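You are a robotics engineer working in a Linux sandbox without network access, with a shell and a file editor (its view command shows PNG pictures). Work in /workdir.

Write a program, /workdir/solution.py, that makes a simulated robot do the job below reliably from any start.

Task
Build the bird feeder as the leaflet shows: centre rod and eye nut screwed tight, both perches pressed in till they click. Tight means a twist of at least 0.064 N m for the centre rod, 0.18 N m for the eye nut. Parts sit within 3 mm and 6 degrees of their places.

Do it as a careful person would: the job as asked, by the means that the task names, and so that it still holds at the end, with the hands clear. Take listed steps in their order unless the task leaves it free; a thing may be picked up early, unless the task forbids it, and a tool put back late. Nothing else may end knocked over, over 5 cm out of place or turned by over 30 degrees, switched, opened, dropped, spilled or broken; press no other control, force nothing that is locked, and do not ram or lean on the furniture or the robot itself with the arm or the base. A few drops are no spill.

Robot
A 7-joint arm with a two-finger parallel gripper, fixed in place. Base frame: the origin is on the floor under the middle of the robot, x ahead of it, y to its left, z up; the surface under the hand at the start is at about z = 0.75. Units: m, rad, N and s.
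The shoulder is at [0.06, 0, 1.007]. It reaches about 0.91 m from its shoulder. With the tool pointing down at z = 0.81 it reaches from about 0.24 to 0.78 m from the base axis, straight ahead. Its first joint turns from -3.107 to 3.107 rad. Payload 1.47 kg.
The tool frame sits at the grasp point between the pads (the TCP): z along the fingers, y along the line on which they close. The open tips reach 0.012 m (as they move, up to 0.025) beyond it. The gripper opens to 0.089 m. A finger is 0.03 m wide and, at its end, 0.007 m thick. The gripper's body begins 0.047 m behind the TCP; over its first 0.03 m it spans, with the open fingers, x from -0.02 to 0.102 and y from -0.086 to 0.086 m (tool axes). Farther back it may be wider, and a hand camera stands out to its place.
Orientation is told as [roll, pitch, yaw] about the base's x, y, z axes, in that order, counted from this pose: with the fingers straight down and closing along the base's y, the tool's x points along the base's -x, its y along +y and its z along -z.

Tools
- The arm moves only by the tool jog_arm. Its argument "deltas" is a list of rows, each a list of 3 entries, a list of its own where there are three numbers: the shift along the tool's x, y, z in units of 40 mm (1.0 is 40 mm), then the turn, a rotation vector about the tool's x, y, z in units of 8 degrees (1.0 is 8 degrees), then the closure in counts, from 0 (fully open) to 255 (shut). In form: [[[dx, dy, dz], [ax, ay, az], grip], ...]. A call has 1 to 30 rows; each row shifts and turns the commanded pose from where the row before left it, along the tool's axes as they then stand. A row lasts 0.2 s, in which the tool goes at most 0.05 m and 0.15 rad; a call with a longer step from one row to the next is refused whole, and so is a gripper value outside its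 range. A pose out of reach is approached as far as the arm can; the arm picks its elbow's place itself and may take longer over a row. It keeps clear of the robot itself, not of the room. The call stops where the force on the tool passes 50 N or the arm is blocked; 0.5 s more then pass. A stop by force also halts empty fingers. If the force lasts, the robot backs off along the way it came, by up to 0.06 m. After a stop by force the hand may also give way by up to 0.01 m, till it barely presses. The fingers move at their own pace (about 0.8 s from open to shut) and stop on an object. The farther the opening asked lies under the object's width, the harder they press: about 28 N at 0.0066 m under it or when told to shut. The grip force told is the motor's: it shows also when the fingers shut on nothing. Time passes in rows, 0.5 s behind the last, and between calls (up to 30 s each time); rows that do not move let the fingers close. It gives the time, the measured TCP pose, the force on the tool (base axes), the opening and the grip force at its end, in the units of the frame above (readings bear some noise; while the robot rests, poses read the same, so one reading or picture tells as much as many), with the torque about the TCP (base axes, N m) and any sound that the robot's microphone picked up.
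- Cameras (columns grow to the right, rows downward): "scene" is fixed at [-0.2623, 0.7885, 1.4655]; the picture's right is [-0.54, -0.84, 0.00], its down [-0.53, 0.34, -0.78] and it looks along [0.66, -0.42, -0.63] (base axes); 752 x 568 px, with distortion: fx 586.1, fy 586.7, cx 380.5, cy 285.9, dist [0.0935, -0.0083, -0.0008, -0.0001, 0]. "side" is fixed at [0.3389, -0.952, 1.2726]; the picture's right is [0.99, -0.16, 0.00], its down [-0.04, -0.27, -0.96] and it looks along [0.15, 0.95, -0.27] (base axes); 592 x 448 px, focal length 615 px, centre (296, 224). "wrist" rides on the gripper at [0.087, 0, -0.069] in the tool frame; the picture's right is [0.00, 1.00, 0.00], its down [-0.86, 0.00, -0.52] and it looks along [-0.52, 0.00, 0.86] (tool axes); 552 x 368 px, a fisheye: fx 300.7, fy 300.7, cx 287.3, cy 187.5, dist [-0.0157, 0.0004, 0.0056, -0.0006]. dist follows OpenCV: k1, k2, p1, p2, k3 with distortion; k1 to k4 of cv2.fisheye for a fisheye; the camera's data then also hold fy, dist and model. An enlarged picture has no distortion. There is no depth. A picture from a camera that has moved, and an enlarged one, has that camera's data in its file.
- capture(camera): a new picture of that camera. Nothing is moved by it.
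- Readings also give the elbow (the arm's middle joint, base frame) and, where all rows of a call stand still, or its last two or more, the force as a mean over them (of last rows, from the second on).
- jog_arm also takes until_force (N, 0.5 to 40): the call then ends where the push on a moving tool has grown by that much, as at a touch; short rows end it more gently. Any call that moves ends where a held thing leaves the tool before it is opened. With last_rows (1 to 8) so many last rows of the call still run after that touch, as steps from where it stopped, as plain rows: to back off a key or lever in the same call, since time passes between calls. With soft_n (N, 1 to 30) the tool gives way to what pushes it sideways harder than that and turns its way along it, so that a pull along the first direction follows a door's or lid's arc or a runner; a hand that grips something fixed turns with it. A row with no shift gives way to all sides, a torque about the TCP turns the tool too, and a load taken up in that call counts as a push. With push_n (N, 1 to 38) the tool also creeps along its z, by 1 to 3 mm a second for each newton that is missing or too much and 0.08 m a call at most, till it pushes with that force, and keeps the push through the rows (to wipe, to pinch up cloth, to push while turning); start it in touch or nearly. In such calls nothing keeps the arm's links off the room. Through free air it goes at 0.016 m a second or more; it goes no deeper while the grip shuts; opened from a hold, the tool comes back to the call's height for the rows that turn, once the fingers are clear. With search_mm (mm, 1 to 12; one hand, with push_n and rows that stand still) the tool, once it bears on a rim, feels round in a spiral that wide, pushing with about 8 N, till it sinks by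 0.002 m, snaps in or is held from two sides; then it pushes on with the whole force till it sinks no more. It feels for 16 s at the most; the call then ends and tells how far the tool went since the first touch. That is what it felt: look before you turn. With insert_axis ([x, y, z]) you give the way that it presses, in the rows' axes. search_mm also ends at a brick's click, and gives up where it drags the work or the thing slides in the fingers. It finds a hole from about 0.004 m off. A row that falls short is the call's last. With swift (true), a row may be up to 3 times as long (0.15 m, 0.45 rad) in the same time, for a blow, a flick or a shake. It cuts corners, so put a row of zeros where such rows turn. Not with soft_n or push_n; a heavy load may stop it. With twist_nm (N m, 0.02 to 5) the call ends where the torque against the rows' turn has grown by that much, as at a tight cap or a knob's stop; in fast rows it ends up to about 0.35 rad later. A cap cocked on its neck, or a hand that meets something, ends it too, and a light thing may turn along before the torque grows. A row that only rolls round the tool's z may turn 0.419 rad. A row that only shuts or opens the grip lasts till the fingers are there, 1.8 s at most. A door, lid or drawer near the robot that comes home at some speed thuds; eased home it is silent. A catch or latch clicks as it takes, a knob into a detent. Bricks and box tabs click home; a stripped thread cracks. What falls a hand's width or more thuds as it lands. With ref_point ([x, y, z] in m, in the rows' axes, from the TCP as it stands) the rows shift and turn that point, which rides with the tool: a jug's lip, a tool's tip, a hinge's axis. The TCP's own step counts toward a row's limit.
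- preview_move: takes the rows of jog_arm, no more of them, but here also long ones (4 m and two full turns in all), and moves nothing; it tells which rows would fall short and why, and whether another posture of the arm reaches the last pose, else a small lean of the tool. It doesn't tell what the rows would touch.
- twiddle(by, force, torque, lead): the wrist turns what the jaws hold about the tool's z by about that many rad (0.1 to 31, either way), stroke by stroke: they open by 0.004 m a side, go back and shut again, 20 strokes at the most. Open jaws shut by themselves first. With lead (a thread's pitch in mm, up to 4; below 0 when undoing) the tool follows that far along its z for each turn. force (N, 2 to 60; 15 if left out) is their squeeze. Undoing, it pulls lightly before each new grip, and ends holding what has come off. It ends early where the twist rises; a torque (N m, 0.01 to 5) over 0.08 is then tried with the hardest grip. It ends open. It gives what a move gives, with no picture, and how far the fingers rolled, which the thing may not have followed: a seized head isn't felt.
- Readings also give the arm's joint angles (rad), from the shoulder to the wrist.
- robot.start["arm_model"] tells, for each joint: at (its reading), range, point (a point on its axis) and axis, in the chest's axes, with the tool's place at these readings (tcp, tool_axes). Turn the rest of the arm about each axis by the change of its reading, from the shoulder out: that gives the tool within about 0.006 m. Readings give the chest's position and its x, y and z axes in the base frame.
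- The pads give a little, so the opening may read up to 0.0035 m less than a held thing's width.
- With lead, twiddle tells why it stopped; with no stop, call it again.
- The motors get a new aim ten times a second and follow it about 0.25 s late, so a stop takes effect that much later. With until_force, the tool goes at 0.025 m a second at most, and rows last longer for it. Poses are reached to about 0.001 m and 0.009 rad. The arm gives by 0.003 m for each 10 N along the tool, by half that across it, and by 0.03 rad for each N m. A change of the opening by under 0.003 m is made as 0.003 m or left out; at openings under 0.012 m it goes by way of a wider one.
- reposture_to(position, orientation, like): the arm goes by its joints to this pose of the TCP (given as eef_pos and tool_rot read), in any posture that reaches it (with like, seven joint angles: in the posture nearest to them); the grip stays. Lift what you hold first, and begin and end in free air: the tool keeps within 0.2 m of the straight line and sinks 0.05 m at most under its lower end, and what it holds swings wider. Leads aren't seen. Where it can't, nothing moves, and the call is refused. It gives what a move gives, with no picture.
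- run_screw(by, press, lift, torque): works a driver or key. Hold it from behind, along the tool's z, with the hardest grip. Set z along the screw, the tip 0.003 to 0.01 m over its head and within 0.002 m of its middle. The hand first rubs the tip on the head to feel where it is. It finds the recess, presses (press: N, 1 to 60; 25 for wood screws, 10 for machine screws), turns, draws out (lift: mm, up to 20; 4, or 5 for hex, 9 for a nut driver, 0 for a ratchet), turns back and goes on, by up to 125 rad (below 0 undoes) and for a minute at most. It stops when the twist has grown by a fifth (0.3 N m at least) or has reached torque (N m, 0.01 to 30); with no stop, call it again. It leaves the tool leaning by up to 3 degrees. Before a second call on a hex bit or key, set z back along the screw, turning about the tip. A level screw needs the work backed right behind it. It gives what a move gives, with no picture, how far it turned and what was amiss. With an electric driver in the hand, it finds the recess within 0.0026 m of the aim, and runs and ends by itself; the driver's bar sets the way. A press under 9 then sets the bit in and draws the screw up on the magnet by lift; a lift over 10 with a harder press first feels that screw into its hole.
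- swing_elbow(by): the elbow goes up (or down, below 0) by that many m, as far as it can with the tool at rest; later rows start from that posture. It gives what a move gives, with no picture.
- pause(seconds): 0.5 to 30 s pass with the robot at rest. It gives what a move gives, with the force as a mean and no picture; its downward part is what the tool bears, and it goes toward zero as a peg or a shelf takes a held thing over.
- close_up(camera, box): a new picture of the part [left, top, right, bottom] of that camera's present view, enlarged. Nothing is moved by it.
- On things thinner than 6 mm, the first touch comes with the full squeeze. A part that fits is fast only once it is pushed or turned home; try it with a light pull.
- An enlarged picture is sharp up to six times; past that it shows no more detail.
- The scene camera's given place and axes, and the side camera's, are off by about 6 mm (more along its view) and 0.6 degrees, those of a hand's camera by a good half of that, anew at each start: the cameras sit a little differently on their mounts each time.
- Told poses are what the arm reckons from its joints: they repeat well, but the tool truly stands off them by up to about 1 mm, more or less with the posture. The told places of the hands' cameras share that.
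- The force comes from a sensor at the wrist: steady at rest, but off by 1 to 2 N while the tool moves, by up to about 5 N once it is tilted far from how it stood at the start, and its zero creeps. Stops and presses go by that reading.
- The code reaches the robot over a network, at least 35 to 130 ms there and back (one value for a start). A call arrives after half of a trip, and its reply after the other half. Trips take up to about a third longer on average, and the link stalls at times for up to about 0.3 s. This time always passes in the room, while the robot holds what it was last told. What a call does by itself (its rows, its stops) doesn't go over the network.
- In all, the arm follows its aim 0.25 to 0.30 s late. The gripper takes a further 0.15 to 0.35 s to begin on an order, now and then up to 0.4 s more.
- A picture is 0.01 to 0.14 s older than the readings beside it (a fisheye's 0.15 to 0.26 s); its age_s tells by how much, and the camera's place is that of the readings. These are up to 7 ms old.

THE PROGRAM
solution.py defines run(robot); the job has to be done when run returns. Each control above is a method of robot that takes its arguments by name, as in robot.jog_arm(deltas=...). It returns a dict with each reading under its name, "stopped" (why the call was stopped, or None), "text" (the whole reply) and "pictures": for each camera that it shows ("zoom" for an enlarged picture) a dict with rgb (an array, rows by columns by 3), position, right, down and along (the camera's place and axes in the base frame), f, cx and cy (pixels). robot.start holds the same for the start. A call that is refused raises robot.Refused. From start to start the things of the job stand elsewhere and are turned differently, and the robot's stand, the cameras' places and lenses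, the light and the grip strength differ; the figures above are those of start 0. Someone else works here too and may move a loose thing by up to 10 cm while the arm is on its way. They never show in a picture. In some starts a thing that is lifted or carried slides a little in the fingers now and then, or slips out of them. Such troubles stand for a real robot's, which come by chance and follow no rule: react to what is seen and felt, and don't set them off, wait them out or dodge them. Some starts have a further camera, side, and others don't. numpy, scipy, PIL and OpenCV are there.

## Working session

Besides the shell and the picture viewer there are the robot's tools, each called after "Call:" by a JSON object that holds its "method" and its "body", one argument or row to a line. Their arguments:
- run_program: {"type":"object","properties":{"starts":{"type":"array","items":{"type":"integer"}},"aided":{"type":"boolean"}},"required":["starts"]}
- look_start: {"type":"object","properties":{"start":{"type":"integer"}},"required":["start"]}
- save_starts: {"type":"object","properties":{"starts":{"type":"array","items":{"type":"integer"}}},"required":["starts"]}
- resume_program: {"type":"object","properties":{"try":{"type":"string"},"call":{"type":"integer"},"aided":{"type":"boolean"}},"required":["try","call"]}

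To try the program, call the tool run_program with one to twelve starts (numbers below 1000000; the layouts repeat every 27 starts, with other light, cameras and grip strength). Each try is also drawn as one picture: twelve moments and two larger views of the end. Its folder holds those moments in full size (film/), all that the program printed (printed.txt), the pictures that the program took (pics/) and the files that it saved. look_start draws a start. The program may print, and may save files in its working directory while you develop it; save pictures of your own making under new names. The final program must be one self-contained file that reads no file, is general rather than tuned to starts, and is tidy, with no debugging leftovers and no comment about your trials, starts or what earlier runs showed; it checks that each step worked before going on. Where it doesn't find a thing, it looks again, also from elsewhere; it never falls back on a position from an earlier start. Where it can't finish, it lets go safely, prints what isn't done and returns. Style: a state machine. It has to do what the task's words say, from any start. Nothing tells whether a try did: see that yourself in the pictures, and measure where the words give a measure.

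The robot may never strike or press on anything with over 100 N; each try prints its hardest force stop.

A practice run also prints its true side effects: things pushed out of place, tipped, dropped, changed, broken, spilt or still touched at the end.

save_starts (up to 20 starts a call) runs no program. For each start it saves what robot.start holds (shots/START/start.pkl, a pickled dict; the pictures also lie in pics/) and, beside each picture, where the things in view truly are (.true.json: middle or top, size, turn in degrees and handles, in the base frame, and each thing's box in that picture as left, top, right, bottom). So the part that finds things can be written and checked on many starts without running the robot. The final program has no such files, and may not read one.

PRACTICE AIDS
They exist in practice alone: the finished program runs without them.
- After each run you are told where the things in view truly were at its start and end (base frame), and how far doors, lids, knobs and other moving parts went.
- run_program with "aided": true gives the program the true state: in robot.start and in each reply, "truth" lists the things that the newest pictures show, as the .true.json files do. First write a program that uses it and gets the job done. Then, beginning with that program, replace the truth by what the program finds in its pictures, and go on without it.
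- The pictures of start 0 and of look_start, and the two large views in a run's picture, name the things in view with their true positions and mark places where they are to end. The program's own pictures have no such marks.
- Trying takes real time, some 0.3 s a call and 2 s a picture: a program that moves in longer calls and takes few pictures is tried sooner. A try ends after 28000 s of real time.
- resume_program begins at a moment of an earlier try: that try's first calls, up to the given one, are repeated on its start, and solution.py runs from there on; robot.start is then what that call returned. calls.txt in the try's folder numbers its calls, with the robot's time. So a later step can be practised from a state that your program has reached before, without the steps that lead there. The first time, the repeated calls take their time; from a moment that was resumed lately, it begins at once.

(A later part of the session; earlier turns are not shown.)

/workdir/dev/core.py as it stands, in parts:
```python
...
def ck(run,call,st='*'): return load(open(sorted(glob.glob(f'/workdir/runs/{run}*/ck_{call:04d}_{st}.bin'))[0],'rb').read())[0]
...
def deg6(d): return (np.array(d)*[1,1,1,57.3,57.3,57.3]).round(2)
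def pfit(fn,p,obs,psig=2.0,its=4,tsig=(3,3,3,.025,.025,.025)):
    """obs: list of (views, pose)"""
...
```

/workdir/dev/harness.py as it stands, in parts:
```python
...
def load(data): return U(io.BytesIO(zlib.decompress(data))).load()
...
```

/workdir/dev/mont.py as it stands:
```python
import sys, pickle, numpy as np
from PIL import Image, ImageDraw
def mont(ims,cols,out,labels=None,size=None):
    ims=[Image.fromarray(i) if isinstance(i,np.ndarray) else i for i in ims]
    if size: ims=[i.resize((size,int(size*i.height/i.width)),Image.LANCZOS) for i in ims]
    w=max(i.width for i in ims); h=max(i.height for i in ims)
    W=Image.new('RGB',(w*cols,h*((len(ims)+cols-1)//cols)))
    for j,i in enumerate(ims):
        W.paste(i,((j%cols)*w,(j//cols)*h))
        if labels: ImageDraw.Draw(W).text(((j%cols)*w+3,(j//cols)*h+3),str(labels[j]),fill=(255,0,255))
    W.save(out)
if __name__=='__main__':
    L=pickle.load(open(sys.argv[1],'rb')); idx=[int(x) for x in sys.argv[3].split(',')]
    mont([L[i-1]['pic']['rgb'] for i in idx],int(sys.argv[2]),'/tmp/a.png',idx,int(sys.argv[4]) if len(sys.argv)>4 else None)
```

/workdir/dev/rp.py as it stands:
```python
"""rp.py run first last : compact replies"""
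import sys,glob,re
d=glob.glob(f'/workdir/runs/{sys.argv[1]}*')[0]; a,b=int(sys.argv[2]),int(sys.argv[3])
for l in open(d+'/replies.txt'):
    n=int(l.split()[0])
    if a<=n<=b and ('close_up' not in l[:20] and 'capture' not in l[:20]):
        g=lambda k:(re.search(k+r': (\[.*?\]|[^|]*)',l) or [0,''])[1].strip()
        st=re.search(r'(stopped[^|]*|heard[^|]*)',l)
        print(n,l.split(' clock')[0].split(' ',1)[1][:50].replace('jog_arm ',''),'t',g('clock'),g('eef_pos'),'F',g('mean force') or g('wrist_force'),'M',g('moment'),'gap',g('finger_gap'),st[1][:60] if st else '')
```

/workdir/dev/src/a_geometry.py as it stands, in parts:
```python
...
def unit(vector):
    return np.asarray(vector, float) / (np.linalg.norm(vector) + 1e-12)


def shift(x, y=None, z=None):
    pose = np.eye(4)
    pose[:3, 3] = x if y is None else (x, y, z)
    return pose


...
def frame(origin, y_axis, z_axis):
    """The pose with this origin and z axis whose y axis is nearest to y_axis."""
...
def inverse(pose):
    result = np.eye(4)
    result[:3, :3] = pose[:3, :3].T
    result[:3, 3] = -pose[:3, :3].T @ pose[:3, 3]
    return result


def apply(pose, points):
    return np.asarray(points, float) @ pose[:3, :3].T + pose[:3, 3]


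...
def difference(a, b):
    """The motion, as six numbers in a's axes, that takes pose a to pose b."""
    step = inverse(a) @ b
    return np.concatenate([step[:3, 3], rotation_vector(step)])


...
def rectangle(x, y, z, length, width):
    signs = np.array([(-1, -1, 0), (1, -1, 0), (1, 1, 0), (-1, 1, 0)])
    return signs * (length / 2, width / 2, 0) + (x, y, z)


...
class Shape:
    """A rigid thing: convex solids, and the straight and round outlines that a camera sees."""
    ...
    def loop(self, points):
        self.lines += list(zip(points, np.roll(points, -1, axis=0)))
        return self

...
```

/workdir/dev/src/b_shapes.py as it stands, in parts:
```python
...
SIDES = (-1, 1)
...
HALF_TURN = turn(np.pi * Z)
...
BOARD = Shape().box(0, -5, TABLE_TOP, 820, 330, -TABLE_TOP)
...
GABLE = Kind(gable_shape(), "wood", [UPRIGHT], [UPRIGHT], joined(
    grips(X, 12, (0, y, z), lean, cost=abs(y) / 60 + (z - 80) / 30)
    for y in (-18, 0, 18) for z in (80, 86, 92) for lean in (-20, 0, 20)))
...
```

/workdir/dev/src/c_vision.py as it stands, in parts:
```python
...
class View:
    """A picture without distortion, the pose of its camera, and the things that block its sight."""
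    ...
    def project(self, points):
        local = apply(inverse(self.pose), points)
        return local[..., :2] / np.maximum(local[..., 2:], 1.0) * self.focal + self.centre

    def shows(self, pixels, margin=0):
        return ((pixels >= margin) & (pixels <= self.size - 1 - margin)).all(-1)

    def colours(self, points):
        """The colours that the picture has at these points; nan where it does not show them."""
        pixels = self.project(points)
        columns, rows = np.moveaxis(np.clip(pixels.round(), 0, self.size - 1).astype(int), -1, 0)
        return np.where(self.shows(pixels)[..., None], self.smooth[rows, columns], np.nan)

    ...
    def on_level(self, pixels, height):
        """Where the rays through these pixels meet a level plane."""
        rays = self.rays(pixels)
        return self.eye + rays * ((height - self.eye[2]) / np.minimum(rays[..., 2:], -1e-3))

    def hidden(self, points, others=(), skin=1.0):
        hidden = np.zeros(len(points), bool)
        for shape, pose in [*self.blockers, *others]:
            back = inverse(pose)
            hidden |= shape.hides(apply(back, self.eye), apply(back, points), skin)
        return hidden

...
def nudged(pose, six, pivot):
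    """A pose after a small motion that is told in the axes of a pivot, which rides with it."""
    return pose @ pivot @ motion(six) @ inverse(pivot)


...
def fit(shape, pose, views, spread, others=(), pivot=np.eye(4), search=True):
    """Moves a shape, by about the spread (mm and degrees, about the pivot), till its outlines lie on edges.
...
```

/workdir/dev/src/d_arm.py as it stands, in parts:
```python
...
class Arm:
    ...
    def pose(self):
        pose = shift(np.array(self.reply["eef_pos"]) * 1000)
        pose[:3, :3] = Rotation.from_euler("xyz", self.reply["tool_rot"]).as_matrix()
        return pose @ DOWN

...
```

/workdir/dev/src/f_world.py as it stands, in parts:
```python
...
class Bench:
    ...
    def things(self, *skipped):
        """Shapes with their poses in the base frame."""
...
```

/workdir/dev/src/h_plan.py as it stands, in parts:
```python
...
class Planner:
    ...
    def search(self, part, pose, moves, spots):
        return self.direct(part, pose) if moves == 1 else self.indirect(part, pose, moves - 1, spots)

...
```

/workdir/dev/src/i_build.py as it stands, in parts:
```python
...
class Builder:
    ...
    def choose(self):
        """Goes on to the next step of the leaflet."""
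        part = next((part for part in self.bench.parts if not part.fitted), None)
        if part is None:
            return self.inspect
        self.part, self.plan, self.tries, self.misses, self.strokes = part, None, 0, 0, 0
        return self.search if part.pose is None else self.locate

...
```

```bash
cd /workdir/runs; for s in 4 19 24; do echo == $s; grep -h "press \|twist\|inspect [a-z]" 022_start$s/trace.txt | grep -v "t=" | cut -c1-150 | awk '/inspect/{printf "%s/%s ", $(NF-1), $NF; next} {print}'; echo; done; grep -h "check [0-9]" 022_start{4,19,24}/trace.txt | cut -c1-120 | awk '{s=$3+0; if (s<0.7 || $2>3) print}'
```

```text
== 4
    twist 0.01 [(7, 5), (11, 9), (10, 8), (7, 5), (11, 8), (15, 13)]
    press 12 -0.38 [ 1.09  0.24  0.37  0.01  0.25 -0.08] [-0.2 -0.9  1.2] True
    press 12 -1.55 [-1.46 -0.85  1.12  0.02  0.04 -0.13] [-1.6 -0.8  1.7] True
    twist 0.02 [(9, 9), (11, 8), (13, 11), (15, 12), (15, 12), (18, 14), (18, 15), (21, 17), (21, 16), (24, 21), (25, 24)]
0.00/0.00 0.00/0.00 0.00/0.00 0.00/0.00 0.00/0.00 0.00/0.00 0.00/0.00 0.94/189.00 0.78/48.50 0.81/48.86 0.75/10.22 0.72/169.73 0.85/608.08 0.86/81.37 
== 19
    twist 0.01 [(8, 6), (4, 2), (11, 7), (11, 7), (14, 11)]
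    press 12 -0.04 [ 1.92  0.57  0.04 -0.07 -0.16  0.03] [ 0.1 -0.7  0.7] True
    press 12 -0.79 [ 0.19 -0.17  0.91  0.15  0.39  0.12] [-0.4 -1.   0.6] False
    press 20 -0.79 [ 0.26  0.18  0.94 -0.1   0.05  0.02] [-1.  -1.9  1.4] True
    twist 0.02 [(5, 5), (14, 11), (16, 14), (15, 14), (14, 13), (15, 13), (20, 21), (20, 20), (23, 21), (24, 21), (26, 22), (27, 25)]
0.00/0.00 0.00/0.00 0.00/0.00 0.00/0.00 0.00/0.00 0.00/0.00 0.00/0.00 0.93/188.98 0.79/48.74 0.85/49.45 0.47/10.24 0.72/173.73 0.90/614.10 0.87/100.43 
== 24
    twist -0.00 [(6, 4), (4, 2), (7, 6), (9, 5), (9, 8), (14, 10)]
    press 12 0.27 [ 1.2  -0.56 -0.27 -0.02  0.17 -0.15] [ 0.6 -0.2  0.5] False
    press 20 0.37 [ 1.06 -0.42 -0.37 -0.02  0.17 -0.15] [ 0.  -1.   1.8] True
    press 12 0.08 [ 0.63  0.87  0.15 -0.1  -0.08  0.07] [ 0.5 -1.2  0.7] True
    twist -0.00 [(9, 7), (10, 8), (11, 8), (10, 9), (16, 11), (14, 12), (18, 15), (18, 17), (21, 18), (21, 20), (26, 18), (26, 20), (16, 11), (17, 10)
0.00/0.00 0.00/0.00 0.00/0.00 0.00/0.00 0.00/0.00 0.00/0.00 0.00/0.00 0.94/187.90 0.83/47.17 0.80/49.89 0.78/9.19 0.72/169.55 0.86/602.99 0.86/81.79 
    check 2 0.60 399.88 [-0.17 -0.21  0.29 -1.28  0.02  0.5 ] TRUE [-0. -0. -0.] tilt 0/0
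    check 2 0.64 223.00 [-0.44 -0.38 -0.63 -2.47  0.03  0.21] TRUE [-0.   0.4  0.1] tilt 0/0
    check 2 0.66 289.00 [-0.15  0.3  -1.09 -2.04  0.21  0.28] TRUE [-0.6  0.3 -0.1] tilt 0/0
    check 2 0.68 315.65 [ 0.7  -0.89  1.37  0.29  0.31 -0.47] TRUE [0.8 0.  0. ] tilt 0/0
    check 3 0.68 571.61 [-0.23  0.22  0.17 -0.85  0.16  0.25] TRUE [-0. -0. -0.] tilt 0/0
    check 3 0.69 391.22 [ 0.55 -1.43  0.95  0.06  0.16 -0.27] TRUE [ 0.  -0.6  0.1] tilt 0/0
    check 4 0.72 459.00 [-1.53 -0.66  0.43  0.02 -0.44 -0.65] TRUE [-0.8 -0.2 -0.1] tilt 0/0
    check 3 0.58 584.96 [-0.56  0.48  0.88  0.39  0.19  0.24] TRUE [ 0. -0. -0.] tilt 0/0
    check 3 0.65 246.00 [ 0.33 -1.12 -0.05 -2.44  0.01  0.1 ] TRUE [-0.2  0.4  0. ] tilt 0/0
    check 3 0.62 412.00 [ 0.05 -1.36  0.54 -2.23  0.02 -0.08] TRUE [ 0.3 -0.4 -0. ] tilt 0/0
```

```bash
cd /workdir/runs; awk '/\[2[2-4][0-9]\]/{p=1} /\[25[0-9]\]/{p=0} p' 020_start7/trace.txt | cut -c1-190 | head -24; grep -h twist 022_start24/trace.txt | tail -1 | cut -c130-400; python ../dev/rp.py 020_start15 148 156; python ../dev/rp.py 022_start15 408 413
```

```text
    [220] t=381 choose first gable wall
    [220] t=381 locate second gable wall
    untwist 0.43 [-0.42  0.    0.43  0.   -0.02  0.    0.01] [-0.03  0.06 -0.32 -0.02  0.14  0.04] 2.00 None
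    untwist 0.59 [-0.02  0.    0.04 -0.   -0.02  0.01  0.01] [ 0.18 -0.45 -0.33  0.04 -0.17 -0.23] 1.30 None
    0.52
    moved [ 0.89 -3.29 -0.46  0.01 -0.    0.11]
    [231] t=397 take second gable wall
    plan 0.40 True [  0. -18.  80.] [ 0.  0. -1.] 0.00
    hover 0.79 [ 1.31 -0.32  0.19 -0.43 -0.32  0.34]
    gap 12.00 [0.35 0.   0.42] [ 0.4  -0.33  0.19 -0.16 -0.06 -0.04] None
    gripped 0.70 [-1.08  0.46 -1.23 -0.13 -1.45  0.28] 12.00 TRUE [-3.4 -0.1 -1.9] tilt 0/0
    [239] t=409 carry second gable wall
    [241] t=414 line_up second gable wall
    carried 0.71 [-1.39  0.41 -1.96 -0.05 -0.95  0.42] 12.00 TRUE [-3.1  0.6 -2.3] tilt 0/0
    floor 0.96 456.29 [ 1.   -1.13  0.1   0.01 -0.01  0.1 ]
    [246] t=415 tilt_in second gable wall
    down 8.99 [-0.72  0.19  8.99 -0.17  0.22 -0.12] [-0.06  0.31  0.62] 12.00 
    SETBACK it does not go in
), (16, 11), (17, 10), (19, 13), (19, 13), (21, 14), (23, 16), (22, 16), (28, 18), (26, 18), (31, 21), (28, 21), (30, 22), (32, 24)]
149 {'until_force': 5} 10 t 264.8 [0.0932, 0.5705, 0.8035] F [0.2, -0.4, -0.2] M [0.07, 0.03, -0.01] gap 0.0519 
150 {} 1 t 266.6 [0.0936, 0.5707, 0.8034] F [0.27, -0.4, 0.01] M [0.11, 0.06, -0.02] gap 0.036 
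152 {} 5 t 268.2 [0.0936, 0.5712, 0.8288] F [0.4, -0.4, -0.7] M [0.05, 0.04, 0.01] gap 0.036 
153 {} 30 t 270.2 [0.0982, 0.5673, 0.9905] F [0.4, -0.5, 0.0] M [0.07, 0.07, 0.0] gap 0.0 heard: thud 
154 {} 1 t 271.9 [0.0982, 0.5672, 0.9904] F [0.34, -0.27, -0.13] M [0.04, 0.08, 0.0] gap 0.0517 
155 {} 5 t 273.5 [0.0982, 0.5667, 1.0209] F [0.3, -0.2, -0.3] M [0.04, 0.06, 0.01] gap 0.0517 
156 {} 30 t 280.3 [0.0829, 0.5458, 1.0364] F [0.1, -0.4, -0.1] M [0.05, 0.02, 0.02] gap 0.0517 
408 {'until_force': 5} 10 t 643.5 [0.3022, 0.5938, 0.83] F [0.6, 0.5, -0.3] M [-0.06, 0.11, 0.0] gap 0.0192 
409 {} 1 t 644.9 [0.3021, 0.5938, 0.8303] F [0.45, 0.71, -0.07] M [-0.15, 0.12, 0.03] gap 0.0028 
410 {} 5 t 646.7 [0.3026, 0.5944, 0.8566] F [0.8, 0.7, -0.1] M [-0.1, 0.08, -0.01] gap 0.002 
411 {} 15 t 650.5 [0.3991, 0.2748, 1.0025] F [0.9, 0.2, -0.6] M [-0.05, 0.15, 0.01] gap 0.002 
412 {} 2 t 651.5 [0.3996, 0.2749, 0.9439] F [0.5, 0.3, -0.5] M [-0.04, 0.1, 0.02] gap 0.002 
413 {} 2 t 652.6 [0.3994, 0.2749, 0.9435] F [0.67, 0.41, -0.42] M [-0.06, 0.14, 0.02] gap 0.002 
```

Call:
{"method": "save_starts", "body": {
  "starts": [100,101,102,103,104,105,106,107,108,109,110,111]
}}

```text
shots/100: start.pkl, pics/000_scene.true.json, pics/000_wrist.true.json, pics/000_side.true.json
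shots/101: start.pkl, pics/000_scene.true.json, pics/000_wrist.true.json, pics/000_side.true.json
shots/102: start.pkl, pics/000_scene.true.json, pics/000_wrist.true.json, pics/000_side.true.json
shots/103: start.pkl, pics/000_scene.true.json, pics/000_wrist.true.json, pics/000_side.true.json
shots/104: start.pkl, pics/000_scene.true.json, pics/000_wrist.true.json, pics/000_side.true.json
shots/105: start.pkl, pics/000_scene.true.json, pics/000_wrist.true.json, pics/000_side.true.json
shots/106: start.pkl, pics/000_scene.true.json, pics/000_wrist.true.json, pics/000_side.true.json
shots/107: start.pkl, pics/000_scene.true.json, pics/000_wrist.true.json, pics/000_side.true.json
shots/108: start.pkl, pics/000_scene.true.json, pics/000_wrist.true.json, pics/000_side.true.json
shots/109: start.pkl, pics/000_scene.true.json, pics/000_wrist.true.json, pics/000_side.true.json
shots/110: start.pkl, pics/000_scene.true.json, pics/000_wrist.true.json, pics/000_side.true.json
shots/111: start.pkl, pics/000_scene.true.json, pics/000_wrist.true.json, pics/000_side.true.json
```

```bash
cd /workdir/dev; ls ../runs/022_start19/film | tr '\n' ' '; python - <<'E'
from PIL import Image
import glob,re
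fs=sorted(glob.glob('/workdir/runs/022_start19/pics/*.png'),key=lambda f:int(re.search(r'/(\d+)_',f)[1])); print(len(fs),fs[-3:])
fs=sorted(glob.glob('/workdir/runs/022_start15/pics/*.png'),key=lambda f:int(re.search(r'/(\d+)_',f)[1])); print([f.split('/')[-1] for f in fs[-62:]])
E
grep -n "\[7[0-9][0-9]\]\|\[8[0-9][0-9]\]" ../runs/022_start15/trace.txt | head -20
```

```text
00_0s.png 01_52s.png 02_98s.png 03_171s.png 04_272s.png 05_424s.png 06_589s.png 07_818s.png 08_1006s.png 09_1243s.png 10_1451s.png 11_1785s.png 295 ['/workdir/runs/022_start19/pics/294_zoom.png', '/workdir/runs/022_start19/pics/723_zoom.png', '/workdir/runs/022_start19/pics/031_zoom.png']
['030_zoom.png', '307_zoom.png', '398_zoom.png', '777_zoom.png', '397_zoom.png', '412_zoom.png', '717_zoom.png', '396_zoom.png', '654_zoom.png', '335_zoom.png', '785_zoom.png', '367_zoom.png', '468_zoom.png', '695_zoom.png', '459_zoom.png', '727_zoom.png', '689_zoom.png', '336_zoom.png', '720_zoom.png', '330_zoom.png', '234_zoom.png', '363_zoom.png', '909_zoom.png', '715_zoom.png', '618_zoom.png', '736_zoom.png', '364_zoom.png', '088_zoom.png', '905_zoom.png', '530_zoom.png', '310_zoom.png', '469_zoom.png', '533_zoom.png', '608_zoom.png', '076_zoom.png', '389_zoom.png', '788_zoom.png', '722_zoom.png', '700_zoom.png', '301_zoom.png', '576_zoom.png', '082_zoom.png', '003_zoom.png', '625_zoom.png', '260_zoom.png', '205_zoom.png', '855_zoom.png', '836_zoom.png', '034_zoom.png', '324_zoom.png', '279_zoom.png', '496_zoom.png', '588_zoom.png', '499_zoom.png', '209_zoom.png', '759_zoom.png', '473_zoom.png', '341_zoom.png', '545_zoom.png', '000_side.png', '463_zoom.png', '833_zoom.png']
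270:    [702] t=1080 carry second pane
271:    [703] t=1085 line_up second pane
274:    [707] t=1085 slide_in second pane
277:    [717] t=1096 recover second pane
278:    [718] t=1100 measure second pane
281:    [719] t=1102 recover second pane
282:    [721] t=1105 search second pane
286:    [732] t=1120 locate second pane
289:    [738] t=1131 recover second pane
290:    [740] t=1133 search second pane
294:    [749] t=1146 locate second pane
297:    [755] t=1156 recover second pane
298:    [757] t=1159 search second pane
302:    [768] t=1174 locate second pane
305:    [774] t=1184 recover second pane
306:    [776] t=1187 search second pane
310:    [785] t=1199 locate second pane
313:    [791] t=1210 recover second pane
314:    [793] t=1212 search second pane
318:    [804] t=1227 locate second pane
```

```bash
cd /workdir/runs/022_start15; sed -n 722,735p calls.txt | cut -c1-200; ls pics | sort -n | tail -4; grep -c "close_up\|capture" replies.txt; sed -n 723,731p replies.txt | grep close_up | cut -c1-400; cat pics/909_zoom.json 2>/dev/null | cut -c1-600
```

```text
722 1109.0 s jog_arm
723 1109.8 s jog_arm
724 1109.8 s close_up
725 1112.9 s jog_arm
726 1114.2 s reposture_to
727 1115.0 s jog_arm
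728 1116.0 s jog_arm
729 1116.1 s close_up
730 1119.7 s jog_arm
731 1120.5 s jog_arm
732 1120.6 s close_up
733 1125.3 s jog_arm
734 1126.2 s jog_arm
735 1126.2 s close_up
925_zoom.json
925_zoom.png
928_zoom.json
928_zoom.png
258
724 close_up {'camera': 'wrist', 'box': [149, 49, 425, 325]} 0 1.70 times; it has an f, cx and cy of its own
729 close_up {'camera': 'wrist', 'box': [208, 106, 366, 263]} 0 3.32 times; it has an f, cx and cy of its own
{"position": [0.3175, 0.3591, 0.9974], "right": [0.9665, -0.2567, -0.0019], "down": [-0.2017, -0.7641, 0.6128], "along": [-0.1588, -0.5918, -0.7903], "f": 1011.1, "cx": 260.2, "cy": 270.4, "age_s": 0.214}
```

```bash
cd /workdir/dev; cat >> core.py <<'E'
def picmap(run):
    """dev call number -> picture file (pictures that the program asked for)"""
    d=glob.glob(f'/workdir/runs/{run}*')[0]
    calls=[int(l.split()[0]) for l in open(d+'/replies.txt') if l.split()[1] in ('close_up','capture')]
    fs=sorted((f for f in glob.glob(d+'/pics/*.png') if not os.path.basename(f).startswith('000')),key=lambda f:int(os.path.basename(f).split('_')[0]))
    assert len(fs)==len(calls),(len(fs),len(calls))
    return dict(zip(calls,fs))
def pic(f):
    p=json.load(open(f[:-4]+'.json')); p['rgb']=cv2.imread(f)[...,::-1].copy(); return p
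E
python - <<'E'
from core import *
from PIL import Image
m=picmap('022_start15'); cs=[c for c in m if 722<=c<=735]
m2=picmap('022_start7'); c2=[c for c in m2 if 106<=c<=135]
m3=picmap('022_start15'); c3=[c for c in m3 if 450<=c<=480]
print(cs,c2,c3)
mont([Image.open(m[c]) for c in cs[:2]]+[Image.open(m2[c]) for c in (c2[0],c2[5])]+[Image.open(m[c]) for c in c3[1:3]],3,'/tmp/a.png',['']*6,520)
E
```

```text
[724, 729, 732, 735] [110, 115, 118, 123, 126, 129, 134] [452, 455, 458, 461, 464, 467, 470, 473, 476, 479]
```

View /tmp/a.png

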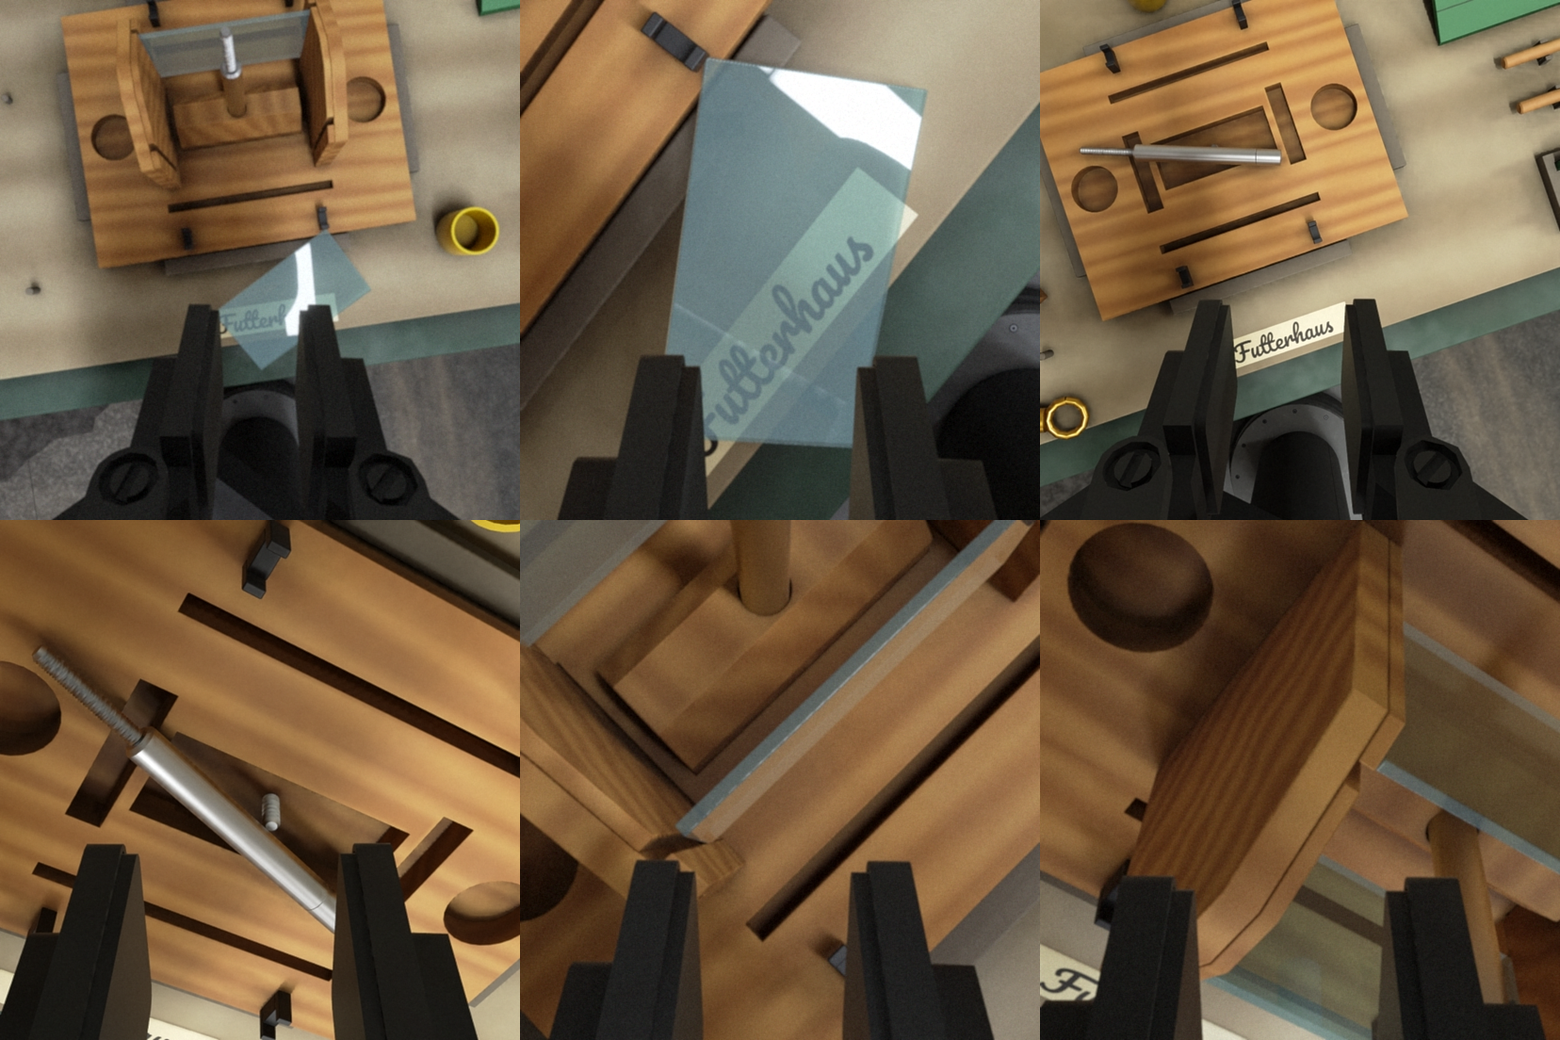

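```bash
cd /workdir/dev; python - <<'E'
from core import *
from PIL import Image
b=ck('022_start19',int([f for f in sorted(glob.glob('/workdir/runs/022_start19/ck_*choose.bin'))][-1].split('ck_')[1][:4]),'choose')
B=b.bench.board; m=picmap('022_start19'); ims=[]
def best(pt,after):
    out=[]
    for c,f in m.items():
        if c<after: continue
        p=json.load(open(f[:-4]+'.json'))
        if 'dist' in p: continue
        T=frame(np.array(p['position'])*1000,p['down'],p['along']); 
        L=apply(inverse(T),apply(B,np.array(pt)+np.array([[-45,-35,0],[45,35,0],[-45,35,0],[45,-35,0]])))
        u=L[:,:2]/L[:,2:]*p['f']+(p['cx'],p['cy']); w,h=Image.open(f).size
        if (L[:,2]>0).all() and (u>0).all() and (u<(w,h)).all() and L[0,2]<600: out.append((L[0,2],c))
    return sorted(out)
def ortho(c,x0,x1,y0,y1,z,k=5):
    v=View(pic(m[c]),b.eyes.correction); xs,ys=np.meshgrid(np.arange(x0,x1,1/k),np.arange(y1,y0,-1/k))
    im=cv2.remap(v.rgb,v.project(apply(B,np.stack([xs,ys,0*xs+z],-1))).astype(np.float32),None,cv2.INTER_CUBIC)
    im=(255*(im/255.)**0.6).astype(np.uint8)
    for x in range(x0,x1,10): cv2.putText(im,str(x),((x-x0)*k,12),0,0.35,(255,255,0)); cv2.line(im,((x-x0)*k,14),((x-x0)*k,24),(255,255,0))
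    for y in range(y0,y1,10): cv2.putText(im,str(y),(12,(y1-y)*k),0,0.35,(255,255,0)); cv2.line(im,(0,(y1-y)*k),(10,(y1-y)*k),(255,255,0))
    return Image.fromarray(im)
for pt,after,box in (((-295,-10,15.3),270,(-370,-220,-60,40,15.3)),((-295,103,13.5),340,(-370,-220,50,150,13.5)),((300,-115,11),440,(220,380,-160,-60,11))):
    o=best(pt,after); print(o[:4])
    if o: ims.append(ortho(o[0][1],*box))
mont(ims,2,'/tmp/a.png',['']*len(ims),780)
E
```

```text
[(np.float64(376.1448581030645), 522), (np.float64(377.246489166586), 506)]
[(np.float64(184.85390267383434), 346), (np.float64(283.5161687440748), 342), (np.float64(377.44291600373924), 522), (np.float64(379.3158302745916), 506)]
[(np.float64(176.4102683911608), 446), (np.float64(288.59032027128706), 442), (np.float64(322.06377142644396), 631), (np.float64(322.1962202868531), 618)]
```

View /tmp/a.png

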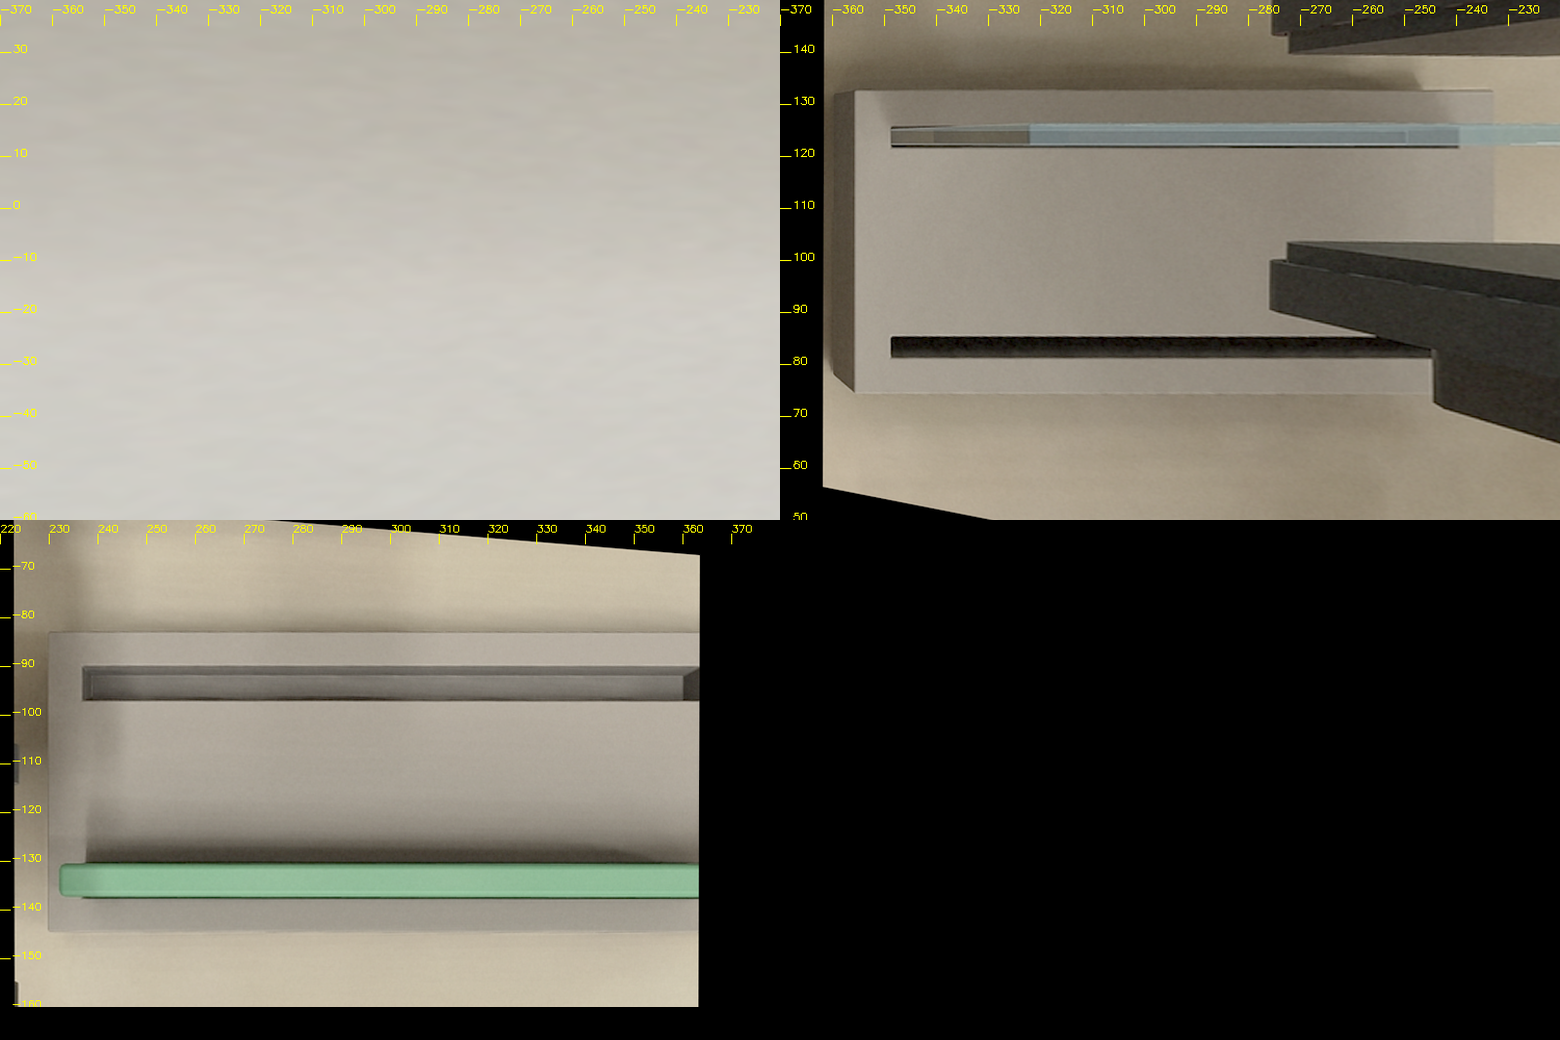

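```bash
cd /workdir/dev; cat > t20.py <<'E'
from core import *
def trace(*a): pass
for run in sys.argv[1:]:
    fs=sorted(glob.glob(f'/workdir/runs/{run}/ck_*')); names=[f.split('ck_')[1][:-4] for f in fs]; seen=set(); print(run)
    for k,n in enumerate(names[:-1]):
        if n.endswith('_measure') and names[k+1].endswith('carry'):
            b0=load(open(fs[k],'rb').read())[0]
            if b0.part.name in seen: continue
            seen.add(b0.part.name); b=load(open(fs[k+1],'rb').read())[0]; held=b0.pilot.held; part=b.part
            others=b.bench.things(part,BOARD); piv=inverse(held)@shift(10*Z); T=b.arm.pose
            s=fit(part.shape,T@held,b.views,(8,0.6,8,0.3,10,0.3),others,piv)
            rel=lambda p:deg6(difference(T@held@piv,p@piv))
            flat=lambda p:nudged(T@held,difference(T@held@piv,p@piv)*(1,0,1,0,1,0),piv)
            w=fit(part.shape,flat(s.pose),b.views[:1],(1.5,0.3,1.5,0.1,0.02,0.1),others,piv)
            a,c=rel(s.pose),rel(w.pose)
            print(f'  {part.name[-11:]:11s} {a[0]:5.1f}{a[2]:5.1f} r{a[4]:5.1f} ->{c[0]:5.1f}{c[2]:5.1f} r{c[4]:5.1f} ({w.share:.2f})',end='\n' if len(seen)%2==0 else ' |')
    print()
E
python t20.py 022_start19 022_start9 022_start24
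```

```text
022_start19
  centre rod   -1.4 -0.4 r -0.2 -> -1.0 -0.6 r -0.2 (0.79) |  seed wedge   -2.1 -0.8 r  0.3 -> -1.7 -0.4 r  0.3 (0.81)
   gable wall  -0.2 -0.2 r -0.5 -> -0.1 -0.2 r -0.5 (0.81) |   gable wall  -0.7 -0.7 r -0.1 -> -0.4 -0.5 r -0.1 (0.80)
  first pane   -0.1 -0.8 r -0.1 -> -0.1 -0.5 r -0.1 (0.83) |  second pane  -1.4 -0.5 r -0.1 -> -1.0 -0.0 r -0.1 (0.84)
  rough board   2.2 -1.1 r -0.2 ->  2.0 -0.8 r -0.2 (0.98) |  rough board   1.4 -0.5 r  0.1 ->  1.1  0.4 r  0.1 (0.96)
  st seed cup   2.3 -1.0 r -0.4 ->  2.1 -0.9 r -0.4 (0.81) |  nd seed cup   0.1  0.4 r -1.2 -> -0.4  0.9 r -1.2 (0.88)
  first perch  -2.1 -1.0 r -0.0 -> -1.1 -0.2 r -0.0 (0.95) |  econd perch  -2.0  0.1 r -0.1 -> -1.0  0.8 r -0.1 (0.95)
  roof         -0.7 -1.6 r -0.3 -> -0.2 -1.8 r -0.3 (0.86) |  eye nut      -1.7 -0.2 r  0.3 -> -1.8 -0.3 r  0.3 (0.92)

022_start9
  centre rod    0.1 -1.7 r -0.0 -> -1.1 -0.9 r -0.0 (0.81) |  seed wedge    1.2 -1.3 r -0.1 ->  1.4 -1.4 r -0.1 (0.83)
   gable wall  -0.7 -0.7 r  0.1 -> -0.6 -0.9 r  0.1 (0.84) |   gable wall  -1.2 -1.4 r -0.2 -> -1.1 -2.0 r -0.2 (0.81)
  first pane    0.3 -1.7 r  0.0 -> -0.2 -1.8 r  0.0 (0.93) |  second pane  -1.6 -1.0 r -0.1 -> -2.0 -0.9 r -0.1 (0.91)
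  rough board  -1.1 -1.2 r  0.1 -> -1.9 -0.6 r  0.1 (0.93) |  rough board  -1.8 -0.6 r  0.1 -> -2.0 -0.4 r  0.1 (0.88)
  st seed cup  -1.0 -1.0 r  0.4 -> -1.1 -1.0 r  0.4 (0.94) |  nd seed cup   0.2 -1.1 r -0.1 -> -0.1 -0.8 r -0.1 (0.83)

022_start24
  centre rod    0.7  0.5 r -0.2 ->  1.1  0.4 r -0.2 (0.60) |  seed wedge    0.4  1.5 r  2.6 ->  0.3  1.6 r  2.6 (0.48)
   gable wall  -0.8  5.3 r  4.4 -> -0.9  4.8 r  4.4 (0.80) |   gable wall   0.0  0.7 r  0.0 -> -0.1  1.4 r  0.0 (0.78)
  first pane    0.6  0.3 r  0.0 ->  0.7  0.2 r  0.0 (0.88) |  second pane   0.7  0.1 r -0.0 ->  0.4  0.6 r -0.0 (0.89)
  rough board  -1.7 -0.3 r  0.0 -> -1.9  0.9 r  0.0 (0.92) |  rough board   0.3 -1.1 r -4.3 ->  0.1 -0.0 r -4.3 (0.93)
  st seed cup  -0.2 -1.5 r -2.5 -> -0.0 -0.6 r -2.5 (0.56) |  nd seed cup   0.6  0.0 r -0.7 ->  0.5  0.1 r -0.7 (0.87)
  first perch   1.1  0.7 r -0.3 ->  1.1  0.8 r -0.3 (0.49) |  econd perch   0.8  0.4 r -0.1 ->  0.8  0.6 r -0.1 (0.40)
  roof          0.5  2.7 r  1.7 ->  0.0  5.1 r  1.7 (0.54) |  eye nut       0.2  0.4 r -0.1 ->  0.8  0.7 r -0.1 (0.66)
```

```bash
cd /workdir/dev; cat > t21.py <<'E'
from core import *
from PIL import Image
def trace(*a): pass
def views(run,lo,hi):
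    m=picmap(run); fs=sorted(glob.glob(f'/workdir/runs/{run}/ck_*')); b=load(open([f for f in fs if int(f.split('ck_')[1][:4])<=hi][-1],'rb').read())[0]
    return [View(pic(m[c]),b.eyes.correction) for c in m if lo<=c<=hi],b
ims=[]
for run,lo,hi in (('022_start7',110,110),('022_start15',724,724),('022_start4',522,535),('022_start19',1070,1079)):
    refs,b0=views(run,23,40); vs,b=views(run,lo,hi); v=vs[0]; print(len(refs),len(vs))
    px=np.stack(np.meshgrid(*map(np.arange,v.size)),-1); P=v.on_level(px,b.bench.level+18); P=apply(b0.bench.board@inverse(b.bench.board),P)
    ds=[]
    for r in refs[1:3]:
        u=r.project(P).astype(np.float32); ref=cv2.remap(r.tones,u,None,cv2.INTER_LINEAR); ok=r.shows(u)
        d=v.tones-ref; g=d.mean(2); hp=g-cv2.GaussianBlur(g,(0,0),8); ch=np.abs(d-g[...,None]).sum(2)
        e=np.sqrt(cv2.GaussianBlur(hp**2,(0,0),3))*8+ch*2; ds.append(np.where(ok,e,9))
    ims+=[Image.fromarray(v.rgb),Image.fromarray((np.clip(np.min(ds,0),0,1)*255).astype(np.uint8)).convert('RGB')]
mont(ims,4,'/tmp/a.png',['']*8,400)
E
python t21.py
```

```text
3 1
7 1
3 4
5 4
```

View /tmp/a.png

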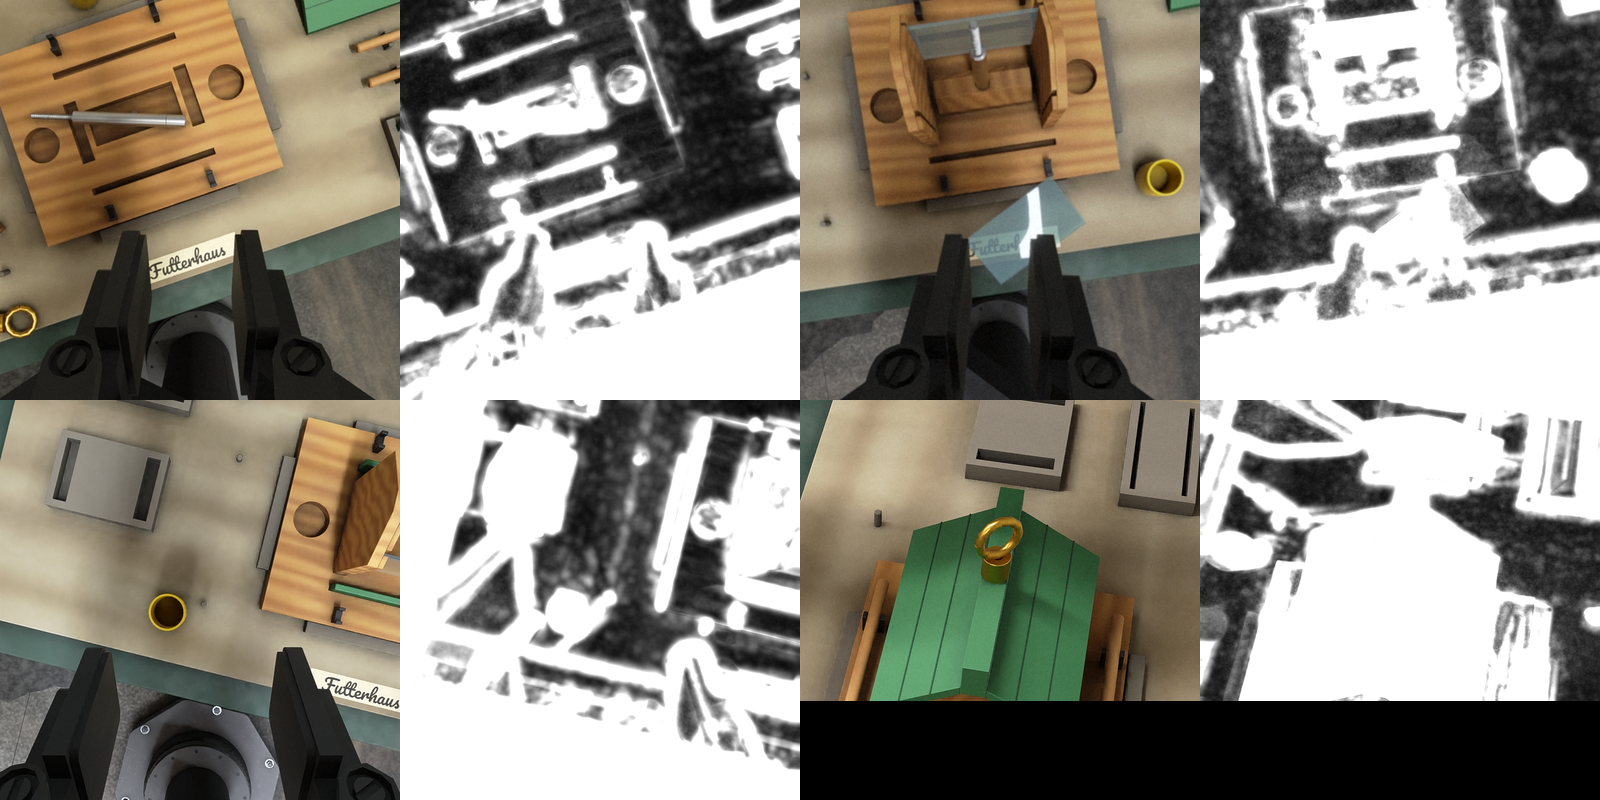

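```bash
cd /workdir/dev; cat > t22.py <<'E'
from core import *
def trace(*a): pass
# gable rack slots
for run,lo,hi in (('022_start4',522,523),):
    m=picmap(run); fs=sorted(glob.glob(f'/workdir/runs/{run}/ck_*')); b=load(open([f for f in fs if int(f.split('ck_')[1][:4])<=hi][-1],'rb').read())[0]
    v=[View(pic(m[c]),b.eyes.correction) for c in m if lo<=c<=hi+12][0]
    def fn(p):
        s=Shape().box(-295,-10,0,p[0],p[1],p[4])
        for x in (-255,-335): s.loop(rectangle(x,-10,p[4],p[2],p[3]))
        return s
    pfit(fn,[106,75,13,62,15.3],[([v],b.bench.board)],psig=np.array([2,2,2,2,.1]),tsig=(3,3,.1,.001,.001,.02))
# grooves
zs=np.linspace(35,85,11)
for run in sorted(glob.glob('/workdir/runs/022*')):
    out=[]
    for f in sorted(glob.glob(run+'/ck_*')):
        if not f.endswith(('_take.bin','_choose.bin')): continue
        b=load(open(f,'rb').read())[0]
        if b.part is None or b.part.kind is not GABLE: continue
        P=b.bench.pose(b.part)
        for v in b.views:
            for tag,T in (('G',P),('-',P@HALF_TURN)):
                facing=unit(v.eye-apply(T,(6,0,60)))@T[:3,0]
                pts=lambda ys:apply(T,[(6,s*y,z) for s in SIDES for y in ys for z in zs])
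                if facing>0.3 and not v.hidden(pts([34]),b.bench.things(b.part)).any():
                    ins,bes=(np.log(v.colours(pts(ys))[:,:2].sum(1)+20) for ys in ((33,34,35),(27,29,39,41)))
                    out.append(f'{tag}{facing:.2f}:{np.percentile(bes,40)-np.percentile(ins,25):.2f}')
    print(run[-8:],*out)
E
python t22.py
```

```text
fn [107.18  74.87  12.86  60.82  15.28] 0.04
_start15 G0.53:1.15 -0.67:0.02 -0.80:0.05
_start19 G0.53:1.15 -0.64:0.02 -0.78:0.02 -0.57:0.06 G0.70:0.85
_start24 G0.53:1.12 -0.83:0.03 -0.61:0.05 -0.54:0.04
2_start4 G0.31:1.17 -0.77:0.04
2_start7
2_start9 G0.37:1.14 -0.62:0.04 G0.89:1.35 G0.68:1.08 -0.87:0.06
```

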